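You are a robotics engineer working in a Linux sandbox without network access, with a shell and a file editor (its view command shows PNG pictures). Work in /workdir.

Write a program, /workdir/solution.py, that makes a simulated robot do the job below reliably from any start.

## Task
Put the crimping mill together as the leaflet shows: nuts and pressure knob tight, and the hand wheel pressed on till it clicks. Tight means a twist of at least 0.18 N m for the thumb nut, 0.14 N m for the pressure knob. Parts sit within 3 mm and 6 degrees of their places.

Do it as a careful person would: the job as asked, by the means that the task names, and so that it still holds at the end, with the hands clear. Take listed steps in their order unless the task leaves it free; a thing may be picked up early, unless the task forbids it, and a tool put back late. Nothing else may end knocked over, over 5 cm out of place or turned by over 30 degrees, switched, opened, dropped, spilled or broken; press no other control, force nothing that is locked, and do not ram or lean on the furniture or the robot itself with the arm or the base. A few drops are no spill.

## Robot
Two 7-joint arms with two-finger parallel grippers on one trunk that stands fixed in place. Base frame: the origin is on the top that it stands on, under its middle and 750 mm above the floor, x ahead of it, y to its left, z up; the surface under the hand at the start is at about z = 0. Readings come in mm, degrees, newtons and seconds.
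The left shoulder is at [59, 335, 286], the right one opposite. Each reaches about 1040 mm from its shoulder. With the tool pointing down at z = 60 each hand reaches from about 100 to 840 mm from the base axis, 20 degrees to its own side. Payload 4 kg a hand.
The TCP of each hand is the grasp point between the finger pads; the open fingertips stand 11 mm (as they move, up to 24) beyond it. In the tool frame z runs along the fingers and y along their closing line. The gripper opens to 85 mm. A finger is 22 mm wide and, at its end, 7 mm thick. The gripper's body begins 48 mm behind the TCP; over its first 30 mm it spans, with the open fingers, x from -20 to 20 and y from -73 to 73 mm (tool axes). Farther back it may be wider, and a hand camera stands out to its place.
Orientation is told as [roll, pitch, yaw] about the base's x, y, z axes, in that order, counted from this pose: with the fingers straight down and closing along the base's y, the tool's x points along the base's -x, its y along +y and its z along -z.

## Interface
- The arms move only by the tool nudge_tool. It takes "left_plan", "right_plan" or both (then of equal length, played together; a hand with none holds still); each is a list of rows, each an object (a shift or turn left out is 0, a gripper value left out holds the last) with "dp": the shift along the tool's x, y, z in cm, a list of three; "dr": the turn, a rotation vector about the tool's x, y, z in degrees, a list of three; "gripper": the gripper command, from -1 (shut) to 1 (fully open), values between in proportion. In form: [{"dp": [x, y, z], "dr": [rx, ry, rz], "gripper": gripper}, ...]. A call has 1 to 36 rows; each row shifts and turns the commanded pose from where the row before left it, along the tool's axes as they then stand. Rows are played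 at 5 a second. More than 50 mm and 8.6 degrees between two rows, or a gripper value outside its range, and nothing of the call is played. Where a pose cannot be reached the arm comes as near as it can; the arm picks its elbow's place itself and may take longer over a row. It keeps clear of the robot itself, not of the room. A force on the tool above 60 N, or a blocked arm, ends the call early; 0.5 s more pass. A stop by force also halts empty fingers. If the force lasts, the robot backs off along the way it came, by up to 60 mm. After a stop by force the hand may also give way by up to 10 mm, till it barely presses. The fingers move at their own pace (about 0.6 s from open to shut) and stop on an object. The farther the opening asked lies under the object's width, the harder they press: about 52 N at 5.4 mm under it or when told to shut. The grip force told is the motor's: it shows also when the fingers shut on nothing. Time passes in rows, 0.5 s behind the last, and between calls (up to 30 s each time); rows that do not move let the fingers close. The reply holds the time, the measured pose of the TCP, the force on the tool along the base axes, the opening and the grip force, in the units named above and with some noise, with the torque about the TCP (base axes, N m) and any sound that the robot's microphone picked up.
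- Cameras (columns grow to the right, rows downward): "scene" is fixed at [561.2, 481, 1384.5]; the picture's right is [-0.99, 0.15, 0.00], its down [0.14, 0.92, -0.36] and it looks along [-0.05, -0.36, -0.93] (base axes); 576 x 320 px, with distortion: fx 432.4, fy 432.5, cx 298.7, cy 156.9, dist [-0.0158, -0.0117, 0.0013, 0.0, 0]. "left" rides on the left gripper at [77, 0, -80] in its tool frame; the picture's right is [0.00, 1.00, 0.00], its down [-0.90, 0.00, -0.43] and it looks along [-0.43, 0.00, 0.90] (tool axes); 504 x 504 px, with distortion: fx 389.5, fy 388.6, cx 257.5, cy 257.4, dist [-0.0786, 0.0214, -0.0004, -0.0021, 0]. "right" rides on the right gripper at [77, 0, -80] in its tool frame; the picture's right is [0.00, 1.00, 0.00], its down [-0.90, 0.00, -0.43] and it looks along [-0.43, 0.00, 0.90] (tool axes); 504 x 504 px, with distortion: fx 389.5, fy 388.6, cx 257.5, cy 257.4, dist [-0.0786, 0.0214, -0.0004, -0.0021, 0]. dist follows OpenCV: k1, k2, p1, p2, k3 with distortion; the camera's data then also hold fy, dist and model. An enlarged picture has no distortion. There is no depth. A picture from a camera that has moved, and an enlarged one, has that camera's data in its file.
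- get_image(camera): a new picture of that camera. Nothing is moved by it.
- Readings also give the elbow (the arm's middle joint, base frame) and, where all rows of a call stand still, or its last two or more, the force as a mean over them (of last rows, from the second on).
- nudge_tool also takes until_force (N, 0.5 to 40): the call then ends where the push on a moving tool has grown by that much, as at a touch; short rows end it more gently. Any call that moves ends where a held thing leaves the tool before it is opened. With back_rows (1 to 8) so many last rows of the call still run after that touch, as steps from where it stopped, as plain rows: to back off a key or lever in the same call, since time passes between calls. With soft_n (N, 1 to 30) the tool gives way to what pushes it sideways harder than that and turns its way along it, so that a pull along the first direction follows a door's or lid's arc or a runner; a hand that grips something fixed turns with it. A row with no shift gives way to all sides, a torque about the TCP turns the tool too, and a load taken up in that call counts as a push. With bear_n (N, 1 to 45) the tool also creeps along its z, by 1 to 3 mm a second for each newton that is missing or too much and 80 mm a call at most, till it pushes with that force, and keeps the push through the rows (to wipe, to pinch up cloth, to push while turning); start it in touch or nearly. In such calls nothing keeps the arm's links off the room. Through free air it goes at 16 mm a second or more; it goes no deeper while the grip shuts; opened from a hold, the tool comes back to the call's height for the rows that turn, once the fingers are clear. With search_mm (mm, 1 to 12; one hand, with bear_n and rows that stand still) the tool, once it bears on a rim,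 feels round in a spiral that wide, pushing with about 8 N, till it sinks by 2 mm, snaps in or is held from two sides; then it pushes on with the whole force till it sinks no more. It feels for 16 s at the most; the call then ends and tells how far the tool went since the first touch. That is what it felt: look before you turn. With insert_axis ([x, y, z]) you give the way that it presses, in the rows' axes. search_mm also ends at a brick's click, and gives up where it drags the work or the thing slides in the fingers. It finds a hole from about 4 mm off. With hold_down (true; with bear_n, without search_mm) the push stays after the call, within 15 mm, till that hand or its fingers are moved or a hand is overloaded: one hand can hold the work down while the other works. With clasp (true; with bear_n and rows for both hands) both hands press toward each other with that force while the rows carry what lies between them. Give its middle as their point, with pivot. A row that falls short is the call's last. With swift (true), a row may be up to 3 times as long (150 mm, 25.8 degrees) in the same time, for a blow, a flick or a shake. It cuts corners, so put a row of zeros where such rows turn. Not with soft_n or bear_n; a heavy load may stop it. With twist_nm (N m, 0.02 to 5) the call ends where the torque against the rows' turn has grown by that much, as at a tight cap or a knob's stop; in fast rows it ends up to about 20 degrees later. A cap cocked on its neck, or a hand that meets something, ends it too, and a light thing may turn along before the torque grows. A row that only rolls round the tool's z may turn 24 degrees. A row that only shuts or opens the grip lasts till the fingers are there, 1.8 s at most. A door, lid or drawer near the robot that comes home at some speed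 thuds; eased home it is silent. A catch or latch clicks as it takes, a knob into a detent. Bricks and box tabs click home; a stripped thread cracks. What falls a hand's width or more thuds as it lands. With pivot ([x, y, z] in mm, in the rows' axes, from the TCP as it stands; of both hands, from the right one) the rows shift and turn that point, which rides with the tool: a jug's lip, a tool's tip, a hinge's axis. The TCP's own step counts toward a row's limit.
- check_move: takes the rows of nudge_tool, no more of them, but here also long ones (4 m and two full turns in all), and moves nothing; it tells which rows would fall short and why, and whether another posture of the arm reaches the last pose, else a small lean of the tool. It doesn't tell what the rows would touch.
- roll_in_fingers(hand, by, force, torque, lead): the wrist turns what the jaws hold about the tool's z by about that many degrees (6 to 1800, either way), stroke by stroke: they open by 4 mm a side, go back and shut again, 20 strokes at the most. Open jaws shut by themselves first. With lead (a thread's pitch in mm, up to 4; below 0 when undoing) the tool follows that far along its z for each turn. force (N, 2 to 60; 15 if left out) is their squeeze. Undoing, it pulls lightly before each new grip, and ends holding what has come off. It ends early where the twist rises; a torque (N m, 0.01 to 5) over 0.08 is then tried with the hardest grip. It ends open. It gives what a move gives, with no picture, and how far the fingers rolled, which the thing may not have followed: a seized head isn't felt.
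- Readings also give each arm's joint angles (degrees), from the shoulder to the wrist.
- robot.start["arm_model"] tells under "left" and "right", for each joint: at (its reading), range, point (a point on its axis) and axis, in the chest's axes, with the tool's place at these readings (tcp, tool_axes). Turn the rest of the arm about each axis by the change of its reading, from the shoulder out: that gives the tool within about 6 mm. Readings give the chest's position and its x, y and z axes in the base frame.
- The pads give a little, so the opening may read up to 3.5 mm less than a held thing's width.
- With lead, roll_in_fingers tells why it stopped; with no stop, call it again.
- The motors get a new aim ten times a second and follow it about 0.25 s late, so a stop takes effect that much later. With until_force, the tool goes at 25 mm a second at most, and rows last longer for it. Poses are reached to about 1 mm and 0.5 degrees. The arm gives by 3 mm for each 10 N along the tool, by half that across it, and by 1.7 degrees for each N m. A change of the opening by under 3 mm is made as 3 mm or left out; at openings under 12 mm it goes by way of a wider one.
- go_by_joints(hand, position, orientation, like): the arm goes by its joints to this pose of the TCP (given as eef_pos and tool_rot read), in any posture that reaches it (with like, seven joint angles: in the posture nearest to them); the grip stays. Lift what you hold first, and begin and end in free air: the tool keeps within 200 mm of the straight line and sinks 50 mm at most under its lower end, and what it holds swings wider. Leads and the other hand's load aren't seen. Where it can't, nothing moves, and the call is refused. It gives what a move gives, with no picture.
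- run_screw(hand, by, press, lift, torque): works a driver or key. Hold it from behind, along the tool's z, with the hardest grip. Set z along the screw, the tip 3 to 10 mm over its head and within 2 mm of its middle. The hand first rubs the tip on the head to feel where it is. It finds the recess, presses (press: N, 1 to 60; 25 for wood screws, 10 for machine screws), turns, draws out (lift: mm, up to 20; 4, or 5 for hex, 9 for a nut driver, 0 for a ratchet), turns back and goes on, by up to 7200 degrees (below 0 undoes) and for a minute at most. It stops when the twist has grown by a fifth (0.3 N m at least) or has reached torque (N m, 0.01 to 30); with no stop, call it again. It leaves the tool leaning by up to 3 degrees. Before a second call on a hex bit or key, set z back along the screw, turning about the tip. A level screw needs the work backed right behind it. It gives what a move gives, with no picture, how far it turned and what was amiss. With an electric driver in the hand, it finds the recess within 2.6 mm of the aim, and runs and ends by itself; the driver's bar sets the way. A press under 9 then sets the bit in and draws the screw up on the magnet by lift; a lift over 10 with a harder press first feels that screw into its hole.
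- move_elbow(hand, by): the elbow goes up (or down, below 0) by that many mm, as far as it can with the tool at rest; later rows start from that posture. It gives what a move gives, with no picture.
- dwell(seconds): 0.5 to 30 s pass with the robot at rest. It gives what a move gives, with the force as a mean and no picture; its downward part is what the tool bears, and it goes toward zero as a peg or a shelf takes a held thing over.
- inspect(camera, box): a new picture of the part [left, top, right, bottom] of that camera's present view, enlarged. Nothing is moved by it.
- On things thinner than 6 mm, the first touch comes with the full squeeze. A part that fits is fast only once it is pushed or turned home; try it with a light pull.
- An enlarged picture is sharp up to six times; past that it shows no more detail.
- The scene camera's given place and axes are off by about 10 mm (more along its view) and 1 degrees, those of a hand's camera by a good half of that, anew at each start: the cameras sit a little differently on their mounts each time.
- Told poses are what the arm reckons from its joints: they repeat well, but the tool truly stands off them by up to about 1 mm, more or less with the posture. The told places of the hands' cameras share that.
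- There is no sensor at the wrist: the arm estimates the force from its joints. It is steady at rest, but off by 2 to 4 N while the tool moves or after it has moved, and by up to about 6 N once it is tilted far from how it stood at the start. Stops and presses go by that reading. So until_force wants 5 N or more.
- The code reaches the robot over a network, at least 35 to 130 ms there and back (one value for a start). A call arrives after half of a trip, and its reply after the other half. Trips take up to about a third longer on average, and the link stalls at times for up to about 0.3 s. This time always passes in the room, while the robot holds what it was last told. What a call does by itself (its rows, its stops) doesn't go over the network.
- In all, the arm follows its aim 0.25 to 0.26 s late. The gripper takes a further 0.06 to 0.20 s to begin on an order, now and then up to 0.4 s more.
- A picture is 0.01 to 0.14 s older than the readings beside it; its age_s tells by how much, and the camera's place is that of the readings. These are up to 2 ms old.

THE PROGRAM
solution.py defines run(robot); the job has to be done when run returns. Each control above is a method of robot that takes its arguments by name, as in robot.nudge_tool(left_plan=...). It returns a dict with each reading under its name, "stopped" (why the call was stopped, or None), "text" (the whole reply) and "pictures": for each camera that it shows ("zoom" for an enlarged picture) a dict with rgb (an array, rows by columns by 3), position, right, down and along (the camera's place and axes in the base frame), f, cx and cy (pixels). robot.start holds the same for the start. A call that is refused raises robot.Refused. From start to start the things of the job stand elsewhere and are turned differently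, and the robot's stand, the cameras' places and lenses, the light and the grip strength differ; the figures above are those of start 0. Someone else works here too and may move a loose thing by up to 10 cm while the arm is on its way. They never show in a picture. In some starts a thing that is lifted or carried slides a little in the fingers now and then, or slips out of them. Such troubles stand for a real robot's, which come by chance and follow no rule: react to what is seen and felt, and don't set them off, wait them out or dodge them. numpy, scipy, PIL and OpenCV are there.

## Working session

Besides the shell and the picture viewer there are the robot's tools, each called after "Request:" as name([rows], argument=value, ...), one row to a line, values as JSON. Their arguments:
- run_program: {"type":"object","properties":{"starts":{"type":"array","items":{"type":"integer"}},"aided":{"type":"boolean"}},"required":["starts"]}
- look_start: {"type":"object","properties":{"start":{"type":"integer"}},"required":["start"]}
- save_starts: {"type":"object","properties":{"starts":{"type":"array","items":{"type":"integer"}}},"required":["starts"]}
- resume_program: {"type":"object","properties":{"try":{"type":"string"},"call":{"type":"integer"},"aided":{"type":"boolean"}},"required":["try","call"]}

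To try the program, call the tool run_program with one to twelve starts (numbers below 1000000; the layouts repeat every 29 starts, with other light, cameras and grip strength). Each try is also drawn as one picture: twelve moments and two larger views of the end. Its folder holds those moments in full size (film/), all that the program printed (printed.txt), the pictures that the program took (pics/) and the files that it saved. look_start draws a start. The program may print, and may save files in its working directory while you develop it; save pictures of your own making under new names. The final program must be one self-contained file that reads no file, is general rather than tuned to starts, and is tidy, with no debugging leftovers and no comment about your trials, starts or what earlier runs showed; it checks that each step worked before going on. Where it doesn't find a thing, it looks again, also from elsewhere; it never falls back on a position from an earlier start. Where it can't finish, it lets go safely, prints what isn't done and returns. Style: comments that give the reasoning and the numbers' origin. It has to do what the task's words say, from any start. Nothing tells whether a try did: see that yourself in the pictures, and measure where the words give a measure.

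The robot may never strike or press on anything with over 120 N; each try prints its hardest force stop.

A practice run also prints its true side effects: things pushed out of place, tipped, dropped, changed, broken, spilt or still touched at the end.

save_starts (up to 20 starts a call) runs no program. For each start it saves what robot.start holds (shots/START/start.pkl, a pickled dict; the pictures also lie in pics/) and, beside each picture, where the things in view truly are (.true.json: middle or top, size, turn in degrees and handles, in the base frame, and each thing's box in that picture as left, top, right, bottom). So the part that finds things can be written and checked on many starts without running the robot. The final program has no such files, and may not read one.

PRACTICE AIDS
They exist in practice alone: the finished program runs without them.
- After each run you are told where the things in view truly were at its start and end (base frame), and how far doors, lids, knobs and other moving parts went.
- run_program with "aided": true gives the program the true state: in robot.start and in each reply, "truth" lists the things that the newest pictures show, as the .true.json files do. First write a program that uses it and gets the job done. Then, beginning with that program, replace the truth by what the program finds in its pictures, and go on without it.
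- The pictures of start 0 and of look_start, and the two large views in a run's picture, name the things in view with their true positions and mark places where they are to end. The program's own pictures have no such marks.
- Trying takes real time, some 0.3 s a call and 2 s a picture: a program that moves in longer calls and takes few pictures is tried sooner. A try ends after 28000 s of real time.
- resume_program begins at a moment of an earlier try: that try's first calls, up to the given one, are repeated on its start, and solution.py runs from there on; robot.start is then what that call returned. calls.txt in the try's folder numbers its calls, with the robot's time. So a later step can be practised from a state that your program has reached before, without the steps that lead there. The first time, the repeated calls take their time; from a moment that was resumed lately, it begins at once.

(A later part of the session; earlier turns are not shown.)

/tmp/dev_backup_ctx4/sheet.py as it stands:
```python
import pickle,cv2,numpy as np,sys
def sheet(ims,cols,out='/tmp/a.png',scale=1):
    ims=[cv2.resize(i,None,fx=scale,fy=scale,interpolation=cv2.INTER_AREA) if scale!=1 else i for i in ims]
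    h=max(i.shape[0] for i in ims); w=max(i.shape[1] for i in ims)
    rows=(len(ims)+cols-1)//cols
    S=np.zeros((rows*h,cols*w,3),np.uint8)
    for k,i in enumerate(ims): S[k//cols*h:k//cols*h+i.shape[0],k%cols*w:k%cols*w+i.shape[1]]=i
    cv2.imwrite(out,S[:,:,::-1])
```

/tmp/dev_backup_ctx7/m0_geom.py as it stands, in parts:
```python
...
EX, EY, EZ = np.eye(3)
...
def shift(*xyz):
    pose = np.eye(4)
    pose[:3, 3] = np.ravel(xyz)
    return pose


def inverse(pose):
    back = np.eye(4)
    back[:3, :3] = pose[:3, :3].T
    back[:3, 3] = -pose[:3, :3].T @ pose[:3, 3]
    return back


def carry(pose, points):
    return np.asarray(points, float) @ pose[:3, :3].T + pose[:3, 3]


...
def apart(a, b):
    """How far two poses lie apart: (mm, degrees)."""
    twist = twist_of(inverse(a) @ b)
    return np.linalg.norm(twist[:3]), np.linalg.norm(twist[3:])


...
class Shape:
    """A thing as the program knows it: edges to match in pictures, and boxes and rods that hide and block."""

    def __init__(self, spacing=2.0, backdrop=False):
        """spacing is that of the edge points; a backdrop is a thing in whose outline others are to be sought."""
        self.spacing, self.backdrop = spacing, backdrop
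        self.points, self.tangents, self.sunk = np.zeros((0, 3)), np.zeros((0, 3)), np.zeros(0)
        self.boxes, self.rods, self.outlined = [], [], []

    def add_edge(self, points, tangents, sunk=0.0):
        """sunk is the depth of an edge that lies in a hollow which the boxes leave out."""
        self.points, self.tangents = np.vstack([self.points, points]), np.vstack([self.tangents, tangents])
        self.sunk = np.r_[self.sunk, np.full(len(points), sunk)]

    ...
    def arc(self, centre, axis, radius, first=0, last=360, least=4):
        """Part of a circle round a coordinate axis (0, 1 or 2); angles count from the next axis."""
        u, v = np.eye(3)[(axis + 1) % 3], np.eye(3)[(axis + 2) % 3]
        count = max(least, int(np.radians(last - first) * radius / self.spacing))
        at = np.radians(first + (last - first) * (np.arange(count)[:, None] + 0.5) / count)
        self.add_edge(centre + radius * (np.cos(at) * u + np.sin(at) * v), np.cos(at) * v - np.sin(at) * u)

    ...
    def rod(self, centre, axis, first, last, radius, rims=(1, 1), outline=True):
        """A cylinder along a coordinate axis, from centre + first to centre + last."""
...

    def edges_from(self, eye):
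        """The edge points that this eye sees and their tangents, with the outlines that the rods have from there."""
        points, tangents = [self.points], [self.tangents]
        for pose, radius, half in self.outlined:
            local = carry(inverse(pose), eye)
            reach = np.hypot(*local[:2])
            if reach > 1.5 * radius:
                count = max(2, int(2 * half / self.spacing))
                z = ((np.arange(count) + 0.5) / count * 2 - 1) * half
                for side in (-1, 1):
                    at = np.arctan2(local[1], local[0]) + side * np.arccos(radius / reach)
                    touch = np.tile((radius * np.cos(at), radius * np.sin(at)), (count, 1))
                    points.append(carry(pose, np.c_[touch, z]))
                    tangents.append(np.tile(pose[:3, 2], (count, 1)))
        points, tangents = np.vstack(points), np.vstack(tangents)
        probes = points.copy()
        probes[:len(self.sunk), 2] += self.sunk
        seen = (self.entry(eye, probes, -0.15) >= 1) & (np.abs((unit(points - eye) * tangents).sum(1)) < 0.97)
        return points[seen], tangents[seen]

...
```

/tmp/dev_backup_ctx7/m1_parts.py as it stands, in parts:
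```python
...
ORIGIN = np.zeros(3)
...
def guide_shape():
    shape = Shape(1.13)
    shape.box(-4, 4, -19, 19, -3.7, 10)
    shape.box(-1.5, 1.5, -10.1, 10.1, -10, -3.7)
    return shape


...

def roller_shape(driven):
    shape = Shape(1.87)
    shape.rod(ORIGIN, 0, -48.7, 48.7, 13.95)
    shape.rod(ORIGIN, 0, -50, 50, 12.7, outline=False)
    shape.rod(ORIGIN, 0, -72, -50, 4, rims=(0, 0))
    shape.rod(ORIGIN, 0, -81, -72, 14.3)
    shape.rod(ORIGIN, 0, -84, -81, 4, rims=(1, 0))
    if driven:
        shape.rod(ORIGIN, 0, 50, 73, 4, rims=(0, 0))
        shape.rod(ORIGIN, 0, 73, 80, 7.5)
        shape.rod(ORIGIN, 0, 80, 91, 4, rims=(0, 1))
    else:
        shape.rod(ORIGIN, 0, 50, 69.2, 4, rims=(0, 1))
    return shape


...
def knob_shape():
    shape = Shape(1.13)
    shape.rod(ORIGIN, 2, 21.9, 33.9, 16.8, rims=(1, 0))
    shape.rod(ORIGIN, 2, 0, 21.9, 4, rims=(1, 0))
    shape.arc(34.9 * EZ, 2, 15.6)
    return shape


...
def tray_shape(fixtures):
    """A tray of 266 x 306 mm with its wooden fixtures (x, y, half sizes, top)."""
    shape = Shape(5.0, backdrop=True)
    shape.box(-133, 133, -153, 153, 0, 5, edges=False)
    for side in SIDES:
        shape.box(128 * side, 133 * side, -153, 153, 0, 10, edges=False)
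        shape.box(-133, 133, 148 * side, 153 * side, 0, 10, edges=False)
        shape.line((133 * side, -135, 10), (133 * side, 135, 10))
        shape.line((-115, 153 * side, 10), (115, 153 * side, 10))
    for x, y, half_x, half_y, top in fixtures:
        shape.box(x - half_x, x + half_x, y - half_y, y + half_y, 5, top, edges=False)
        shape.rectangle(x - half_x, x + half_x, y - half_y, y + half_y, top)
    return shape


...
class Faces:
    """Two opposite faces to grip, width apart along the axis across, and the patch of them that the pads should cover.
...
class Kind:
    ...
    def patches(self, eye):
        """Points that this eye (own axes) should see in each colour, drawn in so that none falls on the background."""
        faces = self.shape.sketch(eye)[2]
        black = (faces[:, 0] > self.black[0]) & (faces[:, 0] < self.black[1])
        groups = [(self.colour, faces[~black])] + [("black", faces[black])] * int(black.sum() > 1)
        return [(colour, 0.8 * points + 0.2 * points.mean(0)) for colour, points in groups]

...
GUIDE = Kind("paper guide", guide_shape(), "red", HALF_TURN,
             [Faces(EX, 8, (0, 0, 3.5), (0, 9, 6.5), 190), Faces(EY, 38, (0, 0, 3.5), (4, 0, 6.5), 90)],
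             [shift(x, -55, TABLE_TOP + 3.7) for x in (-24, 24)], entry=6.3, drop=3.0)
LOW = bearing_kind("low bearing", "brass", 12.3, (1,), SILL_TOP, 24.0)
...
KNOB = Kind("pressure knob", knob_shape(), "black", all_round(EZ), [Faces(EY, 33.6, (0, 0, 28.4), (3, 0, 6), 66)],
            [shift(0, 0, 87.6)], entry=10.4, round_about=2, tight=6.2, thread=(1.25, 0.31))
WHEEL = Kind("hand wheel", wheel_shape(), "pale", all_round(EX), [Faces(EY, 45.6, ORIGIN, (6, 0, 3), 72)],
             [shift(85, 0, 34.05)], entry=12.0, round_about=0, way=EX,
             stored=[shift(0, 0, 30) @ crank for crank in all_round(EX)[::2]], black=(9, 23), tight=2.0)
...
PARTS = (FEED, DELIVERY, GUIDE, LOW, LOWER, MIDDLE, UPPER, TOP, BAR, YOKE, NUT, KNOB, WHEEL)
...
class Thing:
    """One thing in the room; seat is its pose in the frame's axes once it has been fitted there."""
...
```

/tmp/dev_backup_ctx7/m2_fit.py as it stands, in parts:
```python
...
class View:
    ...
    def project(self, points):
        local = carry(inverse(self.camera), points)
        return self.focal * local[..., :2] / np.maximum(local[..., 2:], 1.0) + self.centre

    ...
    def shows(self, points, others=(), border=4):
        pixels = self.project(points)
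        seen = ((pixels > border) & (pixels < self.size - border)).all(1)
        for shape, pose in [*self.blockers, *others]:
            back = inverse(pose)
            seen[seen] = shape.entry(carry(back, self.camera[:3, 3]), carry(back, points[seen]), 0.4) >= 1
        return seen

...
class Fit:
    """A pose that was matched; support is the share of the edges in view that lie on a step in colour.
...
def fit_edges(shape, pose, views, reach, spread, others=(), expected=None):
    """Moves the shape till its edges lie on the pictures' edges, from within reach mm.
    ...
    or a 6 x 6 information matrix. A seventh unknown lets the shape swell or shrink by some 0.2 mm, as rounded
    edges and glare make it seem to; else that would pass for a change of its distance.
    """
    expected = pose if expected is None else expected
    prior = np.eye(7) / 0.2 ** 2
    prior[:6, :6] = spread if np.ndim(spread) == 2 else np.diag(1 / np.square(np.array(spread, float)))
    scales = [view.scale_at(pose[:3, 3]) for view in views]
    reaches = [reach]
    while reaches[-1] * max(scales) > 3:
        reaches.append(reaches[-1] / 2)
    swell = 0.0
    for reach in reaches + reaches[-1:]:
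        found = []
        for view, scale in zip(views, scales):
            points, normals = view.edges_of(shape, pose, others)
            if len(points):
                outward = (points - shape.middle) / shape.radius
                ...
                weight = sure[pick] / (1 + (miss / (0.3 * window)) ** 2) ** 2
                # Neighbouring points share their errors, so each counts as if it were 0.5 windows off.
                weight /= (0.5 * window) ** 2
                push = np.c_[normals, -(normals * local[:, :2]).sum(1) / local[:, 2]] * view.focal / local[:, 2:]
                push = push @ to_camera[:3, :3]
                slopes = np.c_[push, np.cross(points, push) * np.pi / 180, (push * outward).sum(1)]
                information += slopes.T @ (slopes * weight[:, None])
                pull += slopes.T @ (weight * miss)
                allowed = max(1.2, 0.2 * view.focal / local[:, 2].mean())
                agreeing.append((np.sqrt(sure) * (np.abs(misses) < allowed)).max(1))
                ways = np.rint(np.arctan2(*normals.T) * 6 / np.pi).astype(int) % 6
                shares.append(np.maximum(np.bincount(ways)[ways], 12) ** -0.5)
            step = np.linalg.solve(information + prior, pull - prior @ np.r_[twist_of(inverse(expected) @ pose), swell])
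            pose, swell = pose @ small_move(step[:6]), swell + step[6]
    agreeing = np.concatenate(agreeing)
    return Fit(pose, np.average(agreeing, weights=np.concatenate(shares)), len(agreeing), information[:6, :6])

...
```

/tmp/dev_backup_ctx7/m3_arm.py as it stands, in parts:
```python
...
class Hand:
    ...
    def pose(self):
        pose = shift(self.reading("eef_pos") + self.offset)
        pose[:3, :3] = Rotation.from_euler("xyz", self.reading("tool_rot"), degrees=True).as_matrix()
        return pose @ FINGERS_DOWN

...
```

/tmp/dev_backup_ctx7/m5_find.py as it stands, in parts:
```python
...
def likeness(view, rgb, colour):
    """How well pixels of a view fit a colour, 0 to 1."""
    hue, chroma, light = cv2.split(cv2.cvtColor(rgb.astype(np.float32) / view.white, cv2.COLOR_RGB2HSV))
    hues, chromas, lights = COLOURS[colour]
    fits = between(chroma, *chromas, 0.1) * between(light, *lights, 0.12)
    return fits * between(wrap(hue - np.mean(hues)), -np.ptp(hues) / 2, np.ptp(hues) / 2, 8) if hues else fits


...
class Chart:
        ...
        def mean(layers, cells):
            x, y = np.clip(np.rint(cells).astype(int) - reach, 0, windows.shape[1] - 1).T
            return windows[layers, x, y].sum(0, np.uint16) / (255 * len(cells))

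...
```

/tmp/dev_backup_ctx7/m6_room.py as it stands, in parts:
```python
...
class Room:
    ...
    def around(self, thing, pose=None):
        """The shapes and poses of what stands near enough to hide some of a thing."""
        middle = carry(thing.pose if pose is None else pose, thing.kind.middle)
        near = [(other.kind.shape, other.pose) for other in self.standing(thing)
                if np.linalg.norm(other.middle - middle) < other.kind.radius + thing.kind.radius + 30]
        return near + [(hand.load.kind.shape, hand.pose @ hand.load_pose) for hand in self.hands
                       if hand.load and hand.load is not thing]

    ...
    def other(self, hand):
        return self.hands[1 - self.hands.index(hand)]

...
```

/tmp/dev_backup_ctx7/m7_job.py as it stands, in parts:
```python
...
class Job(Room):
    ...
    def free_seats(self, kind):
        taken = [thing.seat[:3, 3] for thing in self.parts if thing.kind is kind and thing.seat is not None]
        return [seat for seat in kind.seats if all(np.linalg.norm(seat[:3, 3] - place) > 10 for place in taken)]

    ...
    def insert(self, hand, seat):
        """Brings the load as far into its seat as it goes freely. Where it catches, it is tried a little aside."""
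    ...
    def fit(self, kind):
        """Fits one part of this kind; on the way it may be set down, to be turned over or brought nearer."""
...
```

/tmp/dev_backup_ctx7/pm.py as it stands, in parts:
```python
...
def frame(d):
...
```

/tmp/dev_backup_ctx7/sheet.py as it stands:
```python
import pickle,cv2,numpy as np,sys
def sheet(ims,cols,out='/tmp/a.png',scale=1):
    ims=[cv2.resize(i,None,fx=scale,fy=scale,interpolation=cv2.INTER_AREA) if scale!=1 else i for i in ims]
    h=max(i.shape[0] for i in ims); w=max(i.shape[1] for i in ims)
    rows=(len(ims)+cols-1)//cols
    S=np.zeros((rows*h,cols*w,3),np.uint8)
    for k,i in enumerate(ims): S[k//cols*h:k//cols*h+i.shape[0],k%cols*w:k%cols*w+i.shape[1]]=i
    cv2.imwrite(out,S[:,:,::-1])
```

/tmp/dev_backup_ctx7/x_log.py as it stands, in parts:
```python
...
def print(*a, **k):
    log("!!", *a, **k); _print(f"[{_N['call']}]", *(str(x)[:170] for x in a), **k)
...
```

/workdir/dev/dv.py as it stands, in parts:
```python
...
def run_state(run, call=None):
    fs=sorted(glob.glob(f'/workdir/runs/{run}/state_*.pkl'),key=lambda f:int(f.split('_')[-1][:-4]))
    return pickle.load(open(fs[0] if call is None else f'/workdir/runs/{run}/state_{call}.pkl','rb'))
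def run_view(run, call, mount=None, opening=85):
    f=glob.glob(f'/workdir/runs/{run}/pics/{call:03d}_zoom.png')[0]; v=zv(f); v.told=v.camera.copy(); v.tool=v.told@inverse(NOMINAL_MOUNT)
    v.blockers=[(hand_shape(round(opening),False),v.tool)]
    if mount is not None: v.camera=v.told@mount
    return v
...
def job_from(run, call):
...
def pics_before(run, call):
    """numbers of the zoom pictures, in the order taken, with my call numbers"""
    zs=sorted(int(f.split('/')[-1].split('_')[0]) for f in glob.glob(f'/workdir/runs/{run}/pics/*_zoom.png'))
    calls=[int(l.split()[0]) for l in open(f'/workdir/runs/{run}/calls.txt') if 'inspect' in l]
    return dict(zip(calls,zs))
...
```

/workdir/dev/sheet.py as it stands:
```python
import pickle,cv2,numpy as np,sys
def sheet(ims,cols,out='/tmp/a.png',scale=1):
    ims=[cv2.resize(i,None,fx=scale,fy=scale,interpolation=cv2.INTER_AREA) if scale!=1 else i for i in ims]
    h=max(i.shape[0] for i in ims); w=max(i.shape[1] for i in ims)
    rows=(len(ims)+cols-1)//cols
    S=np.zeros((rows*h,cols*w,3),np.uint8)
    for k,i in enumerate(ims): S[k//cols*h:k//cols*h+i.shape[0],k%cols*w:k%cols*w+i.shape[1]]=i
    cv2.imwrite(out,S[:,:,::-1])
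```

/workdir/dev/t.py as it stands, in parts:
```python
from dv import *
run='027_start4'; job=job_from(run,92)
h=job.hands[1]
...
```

```bash
cd /workdir/runs; python3 - <<'E'
import cv2,numpy as np
d='027_start19/'
ims=[cv2.imread(d+f's0{n}_load.jpg')[:,:504] for n in (208,211,214,223)]
import glob
f=sorted(glob.glob(d+'s*seatpaperguide.jpg'))[0]; s=cv2.imread(f); print(f,s.shape)
cv2.imwrite('/tmp/o.png',np.vstack([np.hstack(ims[:3]),np.hstack([ims[3],s[:,504:1008],s[:,1512:2016]])]))
E
grep -h "   load " 027_start*/log.txt | awk '$8-$4>0.06' | cut -c1-130
```

```text
027_start19/s0234_seatpaperguide.jpg (504, 2016, 3)
   load True firm 0.63 n 244 slid 0.76 moved [-3.88 -0.2   1.33  0.08 15.67  0.07]
   load True firm 0.45 n 244 slid 0.77 moved [  2.5    0.12   1.5   -0.04 -15.44  -0.03]
   load True firm 0.60 n 240 slid 0.71 moved [-4.74  0.2   1.66 -0.01 13.26 -0.08]
   load True firm 0.47 n 254 slid 0.68 moved [  2.    -0.01   2.04  -0.01 -11.78  -0.  ]
   load True firm 0.29 n 184 slid 0.95 moved [ 0.3  -0.28  5.46 -0.18  0.   -0.14]
   load True firm 0.83 n 140 slid 0.89 moved [-0.35  0.12  0.32 -0.06  0.43 -0.23]
   load True firm 0.68 n 259 slid 0.84 moved [-3.   -0.12  1.36  0.08  3.95 -0.01]
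   load True firm 0.53 n 388 slid 0.89 moved [-0.59  0.11  3.37 -0.02  1.24  0.11]
   load True firm 0.57 n 539 slid 0.63 moved [-0.7   0.24 -1.51 -0.    0.92 -0.11]
   load True firm 0.81 n 194 slid 0.90 moved [-0.6   0.09  0.51  0.26  3.27  0.  ]
   load True firm 0.60 n 436 slid 0.67 moved [-0.03  0.01 -0.01  0.02  0.01  0.02]
   load True firm 0.60 n 434 slid 0.67 moved [-0.09  0.05  0.04  0.02  0.27 -0.03]
   load True firm 0.61 n 432 slid 0.67 moved [ 0.05 -0.06 -0.12 -0.04 -0.36  0.04]
   load True firm 0.57 n 439 slid 0.66 moved [-2.08  0.19  1.23  0.23  1.26 -0.08]
   load True firm 0.80 n 210 slid 0.87 moved [ 0.19 -0.03  1.07  0.15 -0.19 -0.31]
   load True firm 0.69 n 244 slid 0.82 moved [ 1.23  0.1  -3.21 -0.05 11.34 -0.04]
   load True firm 0.66 n 240 slid 0.82 moved [ -2.35  -0.13   3.71   0.06 -11.72   0.01]
   load True firm 0.58 n 261 slid 0.79 moved [ 0.1  -0.05  3.18  0.12 -3.76 -0.04]
   load True firm 0.74 n 268 slid 0.81 moved [-0.25 -0.   -0.02  0.03  0.66  0.02]
   load True firm 0.51 n 504 slid 0.60 moved [ 1.18 -0.51 -3.24  0.01  1.33  0.16]
   load True firm 0.41 n 490 slid 0.48 moved [-0.04 -0.48  0.01  0.    0.2   0.27]
   load True firm 0.75 n 376 slid 0.84 moved [-0.26  0.09  4.72  0.07 -1.08  0.1 ]
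   load True firm 0.78 n 374 slid 0.85 moved [ 0.04  0.04 -0.01  0.06  0.06 -0.05]
   load True firm 0.56 n 222 slid 0.88 moved [-2.27 -0.05  0.49 -0.21  0.27  0.  ]
```

View /tmp/o.png

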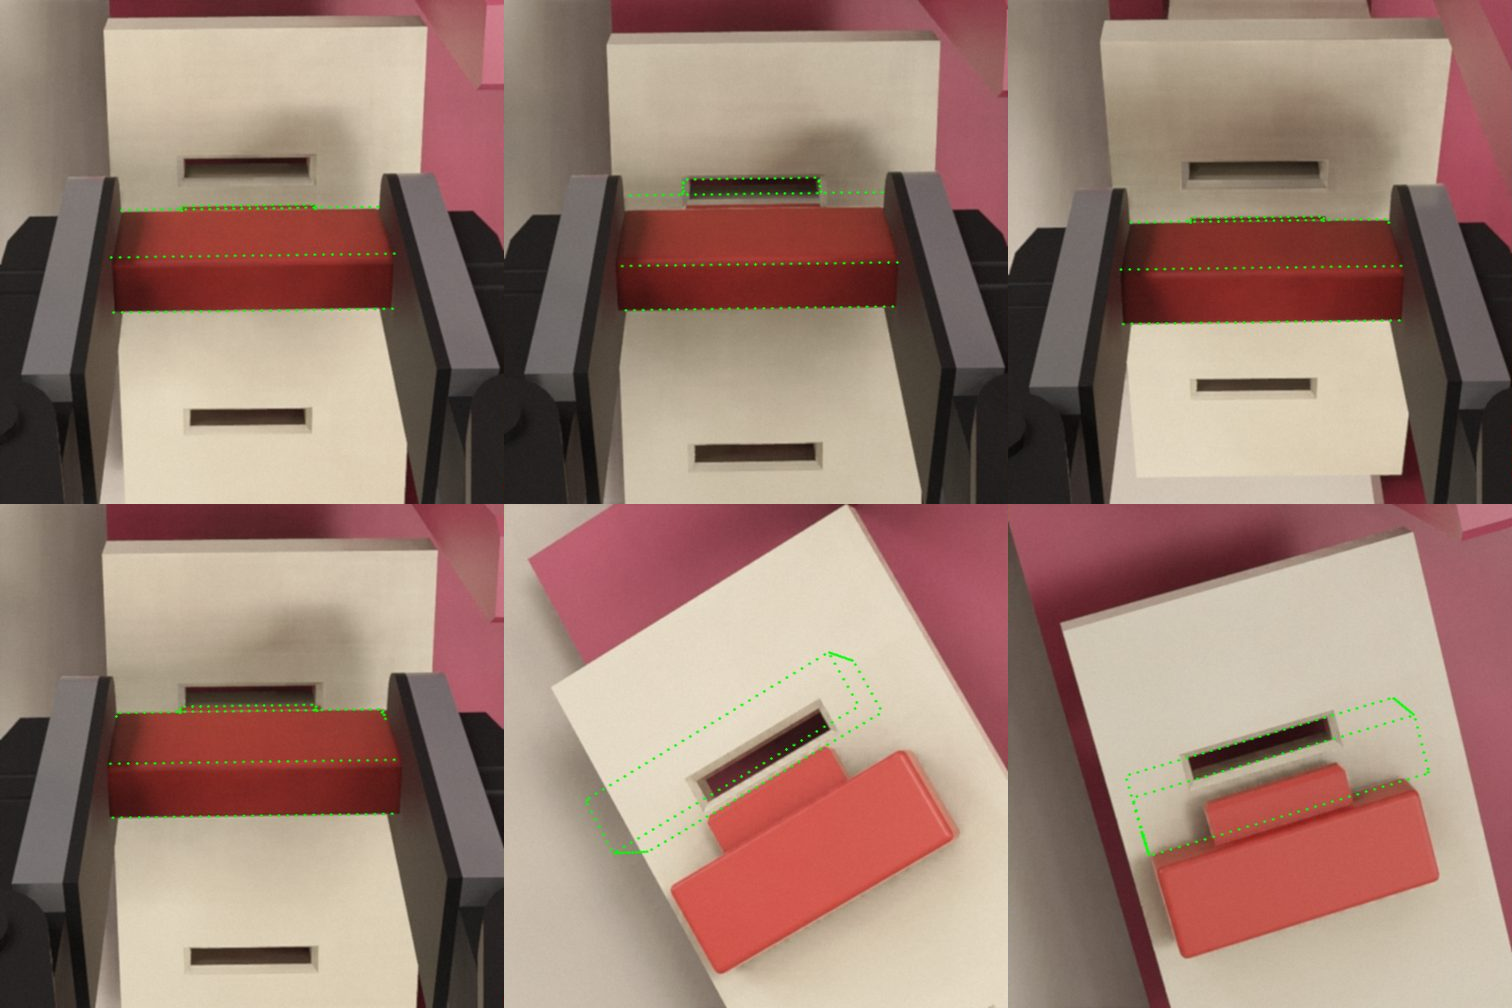

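```bash
cd /workdir/runs; python3 - <<'E'
import cv2,numpy as np,glob
g=lambda p:sorted(glob.glob(p))
a=cv2.imread(g('027_start3/s*examhandwheel.jpg')[0]); b=cv2.imread('027_start3/s0510_load.jpg')
k=g('027_start3/s*exampressureknob.jpg'); n=g('027_start3/s*seatpressureknob.jpg'); t=g('027_start3/s*seatthumbnut.jpg');print(k,n,t)
c=cv2.imread(k[-1]); d=cv2.imread(n[0])
cv2.imwrite('/tmp/o.png',np.vstack([np.hstack([a,b[:,:504]]),np.hstack([c,d[:,504:1008]])]))
E
grep -h -E "read (pressure knob|thumb nut|hand wheel).*moved|seat (pressure knob|thumb nut)" 027_start*/log.txt | cut -c1-190
```

```text
['027_start3/s0452_exampressureknob.jpg', '027_start3/s0474_exampressureknob.jpg'] ['027_start3/s0494_seatpressureknob.jpg'] ['027_start3/s0423_seatthumbnut.jpg', '027_start3/s0448_seatthumbnut.jpg']
   read thumb nut merit 0.73 at [233.7 263.7  10.9] tilt 2 moved [ -3.8   -3.58  -2.24   5.53  -8.41 149.85]
   seat thumb nut off [ 0.06  0.1  -0.13  0.26 -0.24  0.  ] [(0.88, 266, 96.9), (0.88, 266, 97.0), (0.19, 266, 105.3), (0.19, 266, 106.0), (0.09, 266, 112.6)]
   read thumb nut merit 0.59 at [270.1 365.1  11. ] tilt 3 moved [  1.2   -6.81  -3.03   0.29  -8.21 165.44]
   read thumb nut merit 0.66 at [270.7 365.1  11.4] tilt 0 moved [ 0.92  0.01  0.42  0.62 -2.96 -0.  ]
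   read thumb nut merit 0.68 at [270.7 364.9  11.5] tilt 0 moved [ 0.11 -0.16  0.04 -0.2  -0.5  -0.04]
   read thumb nut merit 0.70 at [270.8 365.   11.5] tilt 0 moved [ 0.04  0.08  0.06  0.11  0.1  -0.02]
   read thumb nut merit 0.68 at [270.4 365.   11.1] tilt 0 moved [-0.44  0.01 -0.46  0.13  0.19 -0.04]
   read thumb nut merit 0.67 at [270.8 365.   11.9] tilt 0 moved [ 0.45  0.02  0.83 -0.22 -0.47 -0.01]
   read thumb nut merit 0.65 at [270.9 365.   12. ] tilt 0 moved [ 0.1  -0.01  0.09  0.03  0.14 -0.  ]
   read thumb nut merit 0.64 at [521.9 357.1   7.9] tilt 6 moved [ -0.5   -1.88  -0.13  -6.24   0.78 -33.02]
   seat thumb nut off [-0.04 -0.   -0.15 -0.24  0.05  0.  ] [(0.85, 266, 98.0), (0.86, 266, 98.2), (0.28, 266, 106.1), (0.24, 266, 107.7), (0.11, 266, 112.0)]
   read thumb nut merit 0.71 at [624.  301.8  12.6] tilt 0 moved [-0.14 -0.35 -0.4  -0.09  0.58 -0.  ]
   seat thumb nut off [-0.04 -0.19 -0.19 -0.9   0.43 -0.  ] [(0.82, 266, 98.0), (0.82, 266, 98.3), (0.27, 268, 106.2), (0.23, 268, 108.1), (0.18, 268, 110.1)]
   read pressure knob merit 0.50 at [571.3 316.2  23. ] tilt 0 moved [ 0.21 -0.93 -1.93 -2.08 -0.8   0.01]
   read pressure knob merit 0.52 at [571.5 315.3  22.8] tilt 0 moved [ 0.68 -0.8  -3.16  0.41 -0.63  0.01]
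   seat pressure knob off [-0.27 -0.25  1.21 -0.78  0.44 -0.  ] [(0.66, 300, 88.7), (0.66, 300, 88.9), (0.25, 300, 92.7), (0.13, 300, 97.3), (0.28, 312, 100.7)]
   read hand wheel merit 0.53 at [421.9 276.6  31.8] tilt 5 moved [-0.19  0.04 -0.33  4.46 -0.55  0.6 ]
   read hand wheel merit 0.53 at [421.5 275.8  31.4] tilt 6 moved [-0.03  0.45  0.01  1.73 -0.35  0.04]
   read hand wheel merit 0.53 at [421.2 275.7  31.3] tilt 0 moved [ 0.34 -0.08  0.18 -5.89  0.27 -0.35]
   read hand wheel merit 0.55 at [420.9 275.5  31.4] tilt 1 moved [ 0.01 -0.06  0.12 -0.16  0.    0.29]
   read hand wheel merit 0.19 at [416.  272.2  27.4] tilt 7 moved [  4.03  10.38  13.72  64.94  71.87 -63.71]
   read hand wheel merit 0.41 at [421.6 242.4  21.6] tilt 83 moved [ 1.9   0.94 -1.86 -7.67  0.32 -6.64]
   read hand wheel merit 0.41 at [421.1 242.   23.1] tilt 79 moved [ 2.74  0.63 -1.9  -8.06 -5.22 -7.96]
   read thumb nut merit 0.72 at [307.5 290.    8.2] tilt 1 moved [ 2.49  0.32 -3.95  0.61  1.25  0.  ]
   seat thumb nut off [ 0.09  0.26  1.2   0.07 -0.32  0.  ] [(0.8, 268, 96.0), (0.8, 268, 96.3), (0.2, 268, 100.9), (0.24, 266, 105.9), (0.14, 268, 108.6)]
   seat thumb nut off [-0.03  0.01 -0.06 -0.62  0.27  0.  ] [(0.82, 266, 94.8), (0.82, 266, 95.0), (0.36, 266, 102.9), (0.33, 268, 105.0), (0.17, 266, 108.6)]
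   read thumb nut merit 0.64 at [286.3 338.6   9.3] tilt 0 moved [  -1.93   -0.04   -2.64    5.62    8.44 -139.61]
   seat thumb nut off [-0.05 -0.55  1.17 -1.46 -0.28 -0.  ] [(0.85, 266, 97.2), (0.85, 266, 97.4), (0.83, 266, 97.8), (0.27, 268, 105.7), (0.28, 266, 107.8), (0.67, 494, 97.0), (0.67, 494, 9
   seat thumb nut off [-0.14  0.1   0.2  -0.2  -0.34  0.  ] [(0.87, 266, 95.8), (0.88, 266, 96.0), (0.26, 268, 104.5), (0.27, 266, 105.2), (0.11, 266, 109.2)]
```

View /tmp/o.png

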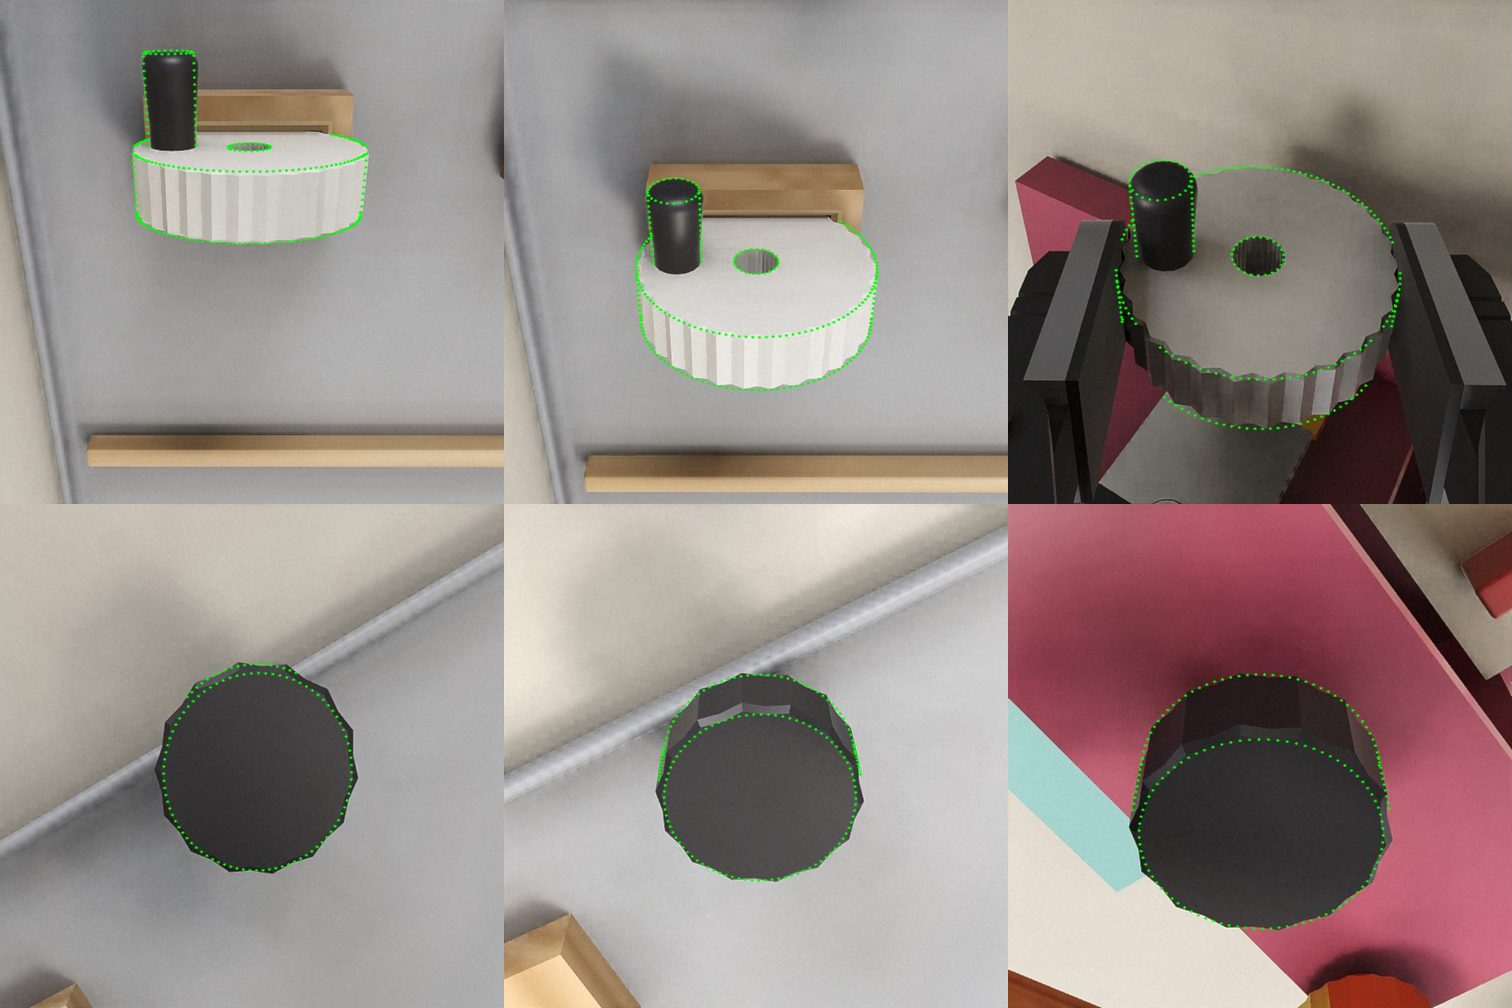

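```bash
cd /workdir/dev; export OMP_NUM_THREADS=1
cat > ed.py <<'E'
def sub(path, old, new, count=1):
    s=open(path).read()
    assert s.count(old)>=1, (path, old[:60])
    assert count!=1 or s.count(old)==1, ('many', path, old[:60])
    open(path,'w').write(s.replace(old,new))
def block(path, start, end, new):
    s=open(path).read(); a=s.index(start); b=s.index(end,a+len(start)) if end else len(s)
    open(path,'w').write(s[:a]+new+s[b:])
E
python3 - <<'E'
from ed import *
block('m0_geom.py','    def __init__(self, spacing=2.0, backdrop=False):','        self.points, self.tangents, self.sunk','''    def __init__(self, spacing=2.0, rough=0.2, backdrop=False):
        """spacing is that of the edge points, and rough how far the true edges stray from them (mm), as on a knurl.

        A backdrop is a thing in whose outline others are to be sought.
        """
        self.spacing, self.rough, self.backdrop = spacing, rough, backdrop
''')
sub('m0_geom.py','''    def edges_from(self, eye):''','''    def include(self, other, pose):
        """Adds another shape, which stands at this pose."""
        self.add_edge(carry(pose, other.points), other.tangents @ pose[:3, :3].T, other.sunk)
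        for mine, its in ((self.boxes, other.boxes), (self.rods, other.rods), (self.outlined, other.outlined)):
            mine += [(pose @ place, *sizes) for place, *sizes in its]

    def edges_from(self, eye):''')
block('m1_parts.py','def roller_shape(driven):','    if driven:','''def roller_shape(driven):
    """The fluted drum, and at -x the gear; the tips of the teeth make its outline, their flanks its rims."""
    shape = Shape(1.87, rough=0.3)
    shape.rod(ORIGIN, 0, -48.5, 48.5, 13.95, rims=(0, 0))
    shape.rod(ORIGIN, 0, -49.1, 49.1, 12.7, outline=False)
    shape.rod(ORIGIN, 0, -72, -49.1, 4, rims=(0, 0))
    shape.rod(ORIGIN, 0, -80.7, -72.1, 14.8, rims=(0, 0))
    for x in (-80.9, -71.9):
        shape.arc(x * EX, 0, 14)
    shape.rod(ORIGIN, 0, -83, -80.7, 4, rims=(1, 0))
''')
sub('m1_parts.py','ORIGIN, 0, 50, 73, 4','ORIGIN, 0, 49.1, 73, 4'); sub('m1_parts.py','ORIGIN, 0, 50, 69.2, 4','ORIGIN, 0, 49.1, 69, 4')
sub('m1_parts.py','''    shape = Shape(1.13)
    shape.rod(ORIGIN, 2, 5.8, 14.3''','''    shape = Shape(1.13, rough=0.35)
    shape.rod(ORIGIN, 2, 5.8, 14.3''')
sub('m1_parts.py','''    shape = Shape(1.13)
    shape.rod(ORIGIN, 2, 21.9, 33.9''','''    shape = Shape(1.13, rough=0.65)
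    shape.rod(ORIGIN, 2, 21.9, 33.9''')
sub('m1_parts.py','shape.arc(34.9 * EZ, 2, 15.6)','shape.arc(34.9 * EZ, 2, 16.0)')
sub('m1_parts.py','''    shape = Shape(1.13)
    shape.rod(ORIGIN, 0, -6, 6, 22.8)''','''    shape = Shape(1.13, rough=0.55)
    shape.rod(ORIGIN, 0, -6, 6, 22.8)''')
sub('m1_parts.py','Shape(5.0, backdrop=True)','Shape(5.0, rough=0.8, backdrop=True)')
sub('m1_parts.py','[shift(0, 0, 87.6)], entry=10.4, round_about=2, tight=6.2, thread=(1.25, 0.31))','[shift(0, 0, 88.2)], entry=9.8, round_about=2, stored=[shift(0, 0, 8.6)], tight=5.6, thread=(1.25, 0.31))')
sub('m1_parts.py','entry=6.3, drop=3.0)','entry=6.3, drop=1.0)')
sub('m1_parts.py','Faces(EY, 38, (0, 0, 3.5), (4, 0, 6.5), 90)','Faces(EY, 38, (0, 0, 3.5), (4, 0, 6.5), 150)')
sub('m2_fit.py','while reaches[-1] * max(scales) > 3:','while reaches[-1] > max(3 / max(scales), 2.5 * shape.rough):')
sub('m2_fit.py','allowed = max(1.2, 0.2 * view.focal','allowed = max(1.2, shape.rough * view.focal')
E
cat t2.py | head -60; ls /tmp/det*.pkl | wc -l; ls ../runs/026_start0 | head; cat t3.py
```

```text
from dv import *
ORDER=[(DELIVERY,YOKE,FEED,BAR,WHEEL,KNOB,NUT),(UPPER,LOWER,GUIDE,LOW,TOP,MIDDLE)]
for n in map(int,sys.argv[1:]):
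    S=pickle.load(open(f'../runs/026_start{n}/survey.pkl','rb')); out=[]; t0=time.time()
    for t in (0,1):
        if (n,t) in ((10,0),(15,0)): continue
        V=[sv(S,f'tray{t}{a}') for a in 'ab']; others=[(FRAME.shape,S['frame']),(STAND.shape,np.eye(4))]; T=S[f'T{t}']
        if n not in (1,10,13,19): others.append((LEAFLET.shape,S['leaflet']))
        for k in ORDER[t]:
            fl=lambda p: 5.0*(np.abs(carry(inverse(T),p)[:2])<(133,153)).all()
            R=sorted([read_part(V,k,p,fl(p),others) for p in likely_places(V,k,T[:3,3],250,others)],key=lambda e:-e[0])
            R=[r for r in R if r[1] is not None]; kept=[]
            for m,P in R:
                if all(np.linalg.norm(carry(P,k.middle)-carry(Q,k.middle))>k.radius for _,Q in kept): kept.append((m,P))
            for i,(m,P) in enumerate(kept):
                out.append((t,k.name,i>=len(k.seats),P,m))
                if i<len(k.seats): others.append((k.shape,P))
    pickle.dump(out,open(f'/tmp/det{n}.pkl','wb')); print(n,'%.0fs'%(time.time()-t0),flush=True)
10
calls.txt
film
film.png
log.txt
pics
printed.txt
solution.py
survey.pkl
# offline: plan the whole job on the detections
from dv import *
import pickle
K={k.name:k for k in PARTS}
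class R: pass
def make(n):
    S=pickle.load(open(f'../runs/026_start{n}/survey.pkl','rb')); r=R(); r.start=pickle.load(open(f'../shots/{n}/start.pkl','rb'))
    job=Job(r); job.frame=Thing(FRAME,S['frame'])
    det=pickle.load(open(f'/tmp/det{n}.pkl','rb'))
    job.parts=[Thing(K[name],P) for t,name,extra,P,m in det if not extra and m>0.57]
    for t,kind in ((0,YOKE_TRAY),(1,ROLLER_TRAY)):
        T=levelled(S[f'T{t}']); f=[p for p in job.parts if p.kind is CONTENTS[kind][0]]
        if f:
            T=T@turn(EZ,180*(carry(inverse(T),f[0].middle)[1]<0)); job.trays.append(Thing(kind,T))
            pass
    back=unit(np.cross(S['T1'][:3,3]-S['T0'][:3,3],EZ)); back*=-np.sign(back@S['frame'][:3,3])
    job.leaflet=Thing(LEAFLET,levelled(S['leaflet']) if n not in (1,10,13,19) else upright(back,EZ,S['frame'][:3,3]+230*back))
    return job
def place(h,P):
    h.link.readings[f'{h.side}_eef_pos']=P[:3,3]; h.link.readings[f'{h.side}_tool_rot']=Rotation.from_matrix((P@inverse(FINGERS_DOWN))[:3,:3]).as_euler('xyz',degrees=True)
if __name__=='__main__':
  for n in map(int,sys.argv[1:]):
    print('== layout',n); job=make(n); t0=time.time()
    for h in job.hands: place(h,h.rest)
    if job.loose(WHEEL): job.choose_front()
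    print('   frame',job.frame.pose[:2,3],'heading %.0f'%heading(job.frame.pose[:3,0]),[round(job.holding_pose(h,job.frame.pose)[0],1) for h in job.hands],'%.0fs'%(time.time()-t0))
    line=[]
    for k in PARTS:
        for seat in k.seats:
            for step in range(4):
                L=job.loose(k)
                if not L:
                    t=Thing(k,None); t.seat=job.free_seats(k)[0]; job.parts.append(t); job.move_frame(job.frame.pose); line.append(k.name[:5]+' ?'); break
                t,p=min(((t,job.plan(t)) for t in L),key=lambda e:e[1].cost if e[1] else 99)
                if not p:
                    line.append(f'{k.name[:5]} NONE tilt {k.tilt(t.pose):.0f} at {t.middle.round()}'); t.seat=job.free_seats(k)[0]; job.move_frame(job.frame.pose); break
                line.append(f"{k.name[:5]}{'' if p.seat is not None else ' PARK'} {p.hand.side[0]}{p.cost:.1f}"+(f"[{k.tilt(t.pose):.0f}: {tilt_of(t.pose@p.grip):.0f}>{tilt_of(p.target@p.grip):.0f} h{p.faces.hold(p.grip):.1f}]" if p.cost>3 else ''))
                place(p.hand,shift(0,0,40)@p.target@p.grip); place(job.other(p.hand),job.other(p.hand).rest)
                if p.seat is None: t.pose=p.target; t.set_down=True
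                else: t.seat=p.seat; job.move_frame(job.frame.pose); break
    print('  ','; '.join(line),'%.0fs'%(time.time()-t0),flush=True)
```

```bash
cd /workdir/dev; export OMP_NUM_THREADS=1
cat > /tmp/i1.py <<'E'
import sys; sys.path.insert(0,'/workdir/dev')
from dv import *
def tint_of(fit,kind,views,others):
    f=Fit(fit.pose,1.0); tints={}
    for view in views:
        for colour,patch in kind.patches(carry(inverse(fit.pose),view.camera[:3,3])):
            pts=carry(fit.pose,patch); seen=view.shows(pts,others)
            if seen.any():
                x,y=view.project(pts[seen]).astype(int).T; tints.setdefault(colour,[]).extend(likeness(view,view.rgb[y,x][None],colour)[0])
    return min((np.mean(s) for s in tints.values()),default=0)
pos,neg={}, {}
for run in ('027_start2','027_start3','027_start4','027_start19'):
    m=pics_before(run,0); sts=sorted(int(f.split('_')[-1][:-4]) for f in glob.glob(f'/workdir/runs/{run}/state_*.pkl'))
    last=[]
    for c in sts:
        job=job_from(run,c); seated=[t for t in job.parts if t.seat is not None]
        new=[t for t in seated if not any(t.kind is k and np.allclose(t.seat,s) for k,s in last)]; last=[(t.kind,t.seat) for t in seated]
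        if not new: continue
        th=new[0]; cs=[x for x in m if x<=c][-2:]; v=run_view(run,m[cs[0]])
        h=min(job.hands,key=lambda h:apart(h.pose,v.tool)[0]); views=[run_view(run,m[x],h.mount) for x in cs]
        early=[run_view(run,m[x]) for x in sorted(m)[:32]]
        def check(thing,home):
            others=job.around(thing); k=thing.kind
            fits=[fit_edges(k.shape,shift(0,0,z)@home,views,3,(0.7,0.7,3,3,3,1.5),others) for z in np.arange(0,k.entry+4,3.5)]
            R=[(f.support*(f.count>40),tint_of(f,k,views,others),apart(home,f.pose)[0],f.count) for f in fits]
            near=max([r for r in R if r[2]<2.4] or [(0,0,0,0)]); far=max([r for r in R if r[2]>=2.4] or [(0,0,0,0)])
            return near,far
        n,f=check(th,th.pose); pos.setdefault(th.kind.name,[]).append(f'{n[0]:.2f}/{n[1]:.1f}@{n[2]:.1f}({f[0]:.2f})')
        i=PARTS.index(th.kind)
        for k in PARTS[i:i+2]:
            for s in job.free_seats(k):
                if k is WHEEL: continue
                t=Thing(k,job.frame.pose@s); n,f=check(t,t.pose)
                neg.setdefault(k.name,[]).append(f'{n[0]:.2f}/{n[1]:.1f}({f[0]:.2f}/{f[1]:.1f})')
for k in pos: print(k,'+',*pos[k]); print('      -',*neg.get(k,[]))
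E
python3 /tmp/i1.py
```

```text
feed table + 0.94/0.9@0.4(0.37) 0.90/0.9@0.1(0.59) 0.90/1.0@0.4(0.32) 0.84/1.0@0.6(0.35)
      -
delivery table + 0.98/1.0@0.3(0.44) 0.98/1.0@0.5(0.45) 0.97/1.0@0.4(0.42) 1.00/1.0@0.6(0.44)
      - 0.00/0.0(0.00/0.0) 0.00/0.0(0.00/0.0) 0.00/0.0(0.00/0.0) 0.04/0.0(0.08/0.0)
paper guide + 0.98/0.9@0.9(0.00) 0.86/1.0@1.4(0.28) 0.98/1.0@0.7(0.00) 0.96/1.0@0.8(0.00) 0.97/1.0@1.3(0.39) 0.90/1.0@0.4(0.84) 0.88/1.0@0.8(0.00)
      - 0.00/0.0(0.00/0.0) 0.00/0.0(0.00/0.0) 0.12/0.0(0.20/0.0) 0.00/0.0(0.00/0.0) 0.00/0.0(0.00/0.0) 0.18/0.0(0.23/0.0) 0.00/0.0(0.00/0.0) 0.00/0.0(0.00/0.0) 0.27/0.0(0.21/0.0) 0.00/0.0(0.00/0.0) 0.00/0.0(0.00/0.0) 0.15/0.0(0.12/0.0)
low bearing + 0.99/0.8@1.8(0.99) 0.88/0.5@0.6(0.56) 0.98/0.6@0.4(0.98) 0.99/0.6@1.4(0.99) 0.96/0.6@0.5(0.49) 0.99/0.5@0.6(0.43)
      - 0.00/0.0(0.31/0.0) 0.25/0.0(0.25/0.0) 0.42/0.0(0.50/0.0) 0.00/0.0(0.00/0.0) 0.22/0.0(0.25/0.0) 0.26/0.0(0.46/0.0) 0.00/0.0(0.35/0.0) 0.33/0.0(0.24/0.0) 0.42/0.0(0.42/0.0) 0.38/0.0(0.26/0.0) 0.16/0.0(0.89/0.0) 0.10/0.0(0.27/0.0) 0.60/0.0(0.62/0.0) 0.24/0.0(0.30/0.0) 0.33/0.0(0.53/0.0) 0.33/0.0(0.39/0.0) 0.29/0.0(0.24/0.0)
lower roller + 0.70/0.9@2.3(0.39) 0.90/0.8@0.6(0.48) 0.82/0.5@2.2(0.81)
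      - 0.28/0.0(0.29/0.0) 0.31/0.0(0.28/0.0) 0.19/0.0(0.30/0.0) 0.31/0.0(0.33/0.0) 0.15/0.0(0.19/0.0) 0.31/0.0(0.32/0.0)
middle bearing + 0.92/1.0@0.7(0.92) 0.94/0.9@0.6(0.94) 0.00/0.0@0.0(0.89) 0.90/1.0@1.6(0.89) 0.92/0.8@0.7(0.52) 0.88/0.9@0.5(0.56)
      - 0.52/0.1(0.54/0.1) 0.09/0.5(0.20/0.8) 0.26/0.1(0.35/0.7) 0.48/0.0(0.51/0.0) 0.27/0.5(0.28/0.4) 0.37/0.3(0.32/0.5) 0.28/0.1(0.42/0.0) 0.49/0.0(0.56/0.0) 0.61/0.1(0.60/0.1)
upper roller + 0.87/0.9@0.7(0.30) 0.90/0.8@0.8(0.51) 0.76/0.8@1.4(0.40)
      - 0.57/0.0(0.61/0.0) 0.38/0.0(0.40/0.0) 0.52/0.0(0.50/0.0) 0.77/0.0(0.73/0.0) 0.00/0.0(0.47/0.0) 0.46/0.0(0.38/0.0)
top bearing + 0.99/1.0@0.1(0.61) 0.94/0.9@0.2(0.54) 0.97/1.0@0.5(0.61) 0.96/0.9@0.7(0.63) 0.92/1.0@0.5(0.48) 0.96/1.0@0.4(0.54)
      - 0.36/0.2(0.45/0.2) 0.15/0.0(0.32/0.0) 0.00/0.0(0.00/0.0) 0.50/0.3(0.47/0.2) 0.24/0.2(0.38/0.1) 0.00/0.0(0.00/0.0) 0.00/0.0(0.46/0.4) 0.12/0.0(0.29/0.0) 0.00/0.0(0.00/0.0)
pressure bar + 0.95/1.0@1.4(0.80) 0.97/1.0@0.7(0.75) 0.89/1.0@1.8(0.74)
      - 0.42/0.3(0.46/0.3) 0.54/0.4(0.50/0.3) 0.46/0.2(0.47/0.3) 0.53/0.2(0.52/0.3) 0.37/0.2(0.47/0.2) 0.46/0.3(0.42/0.3)
yoke + 0.90/1.0@0.3(0.22) 0.83/1.0@0.4(0.49) 0.91/0.7@0.3(0.49)
      - 0.17/0.4(0.15/0.4) 0.20/0.4(0.15/0.4) 0.17/0.2(0.28/0.2)
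thumb nut + 0.96/0.6@0.2(0.31) 0.93/0.8@0.4(0.32) 0.90/0.8@0.4(0.31) 0.91/0.7@0.1(0.39) 0.93/0.7@0.0(0.31)
      - 0.40/0.0(0.53/0.0) 0.21/0.0(0.24/0.0) 0.00/0.0(0.00/0.0) 0.18/0.0(0.00/0.0) 0.11/0.0(0.10/0.0) 0.00/0.0(0.00/0.0) 0.12/0.0(0.18/0.0) 0.00/0.0(0.36/0.0) 0.00/0.0(0.00/0.0)
pressure knob + 0.89/1.0@0.6(0.37)
      - 0.00/0.1(0.00/0.0) 0.00/0.0(0.00/0.0) 0.01/0.0(0.02/0.0) 0.06/0.0(0.09/0.0) 0.00/0.0(0.00/0.0)
```

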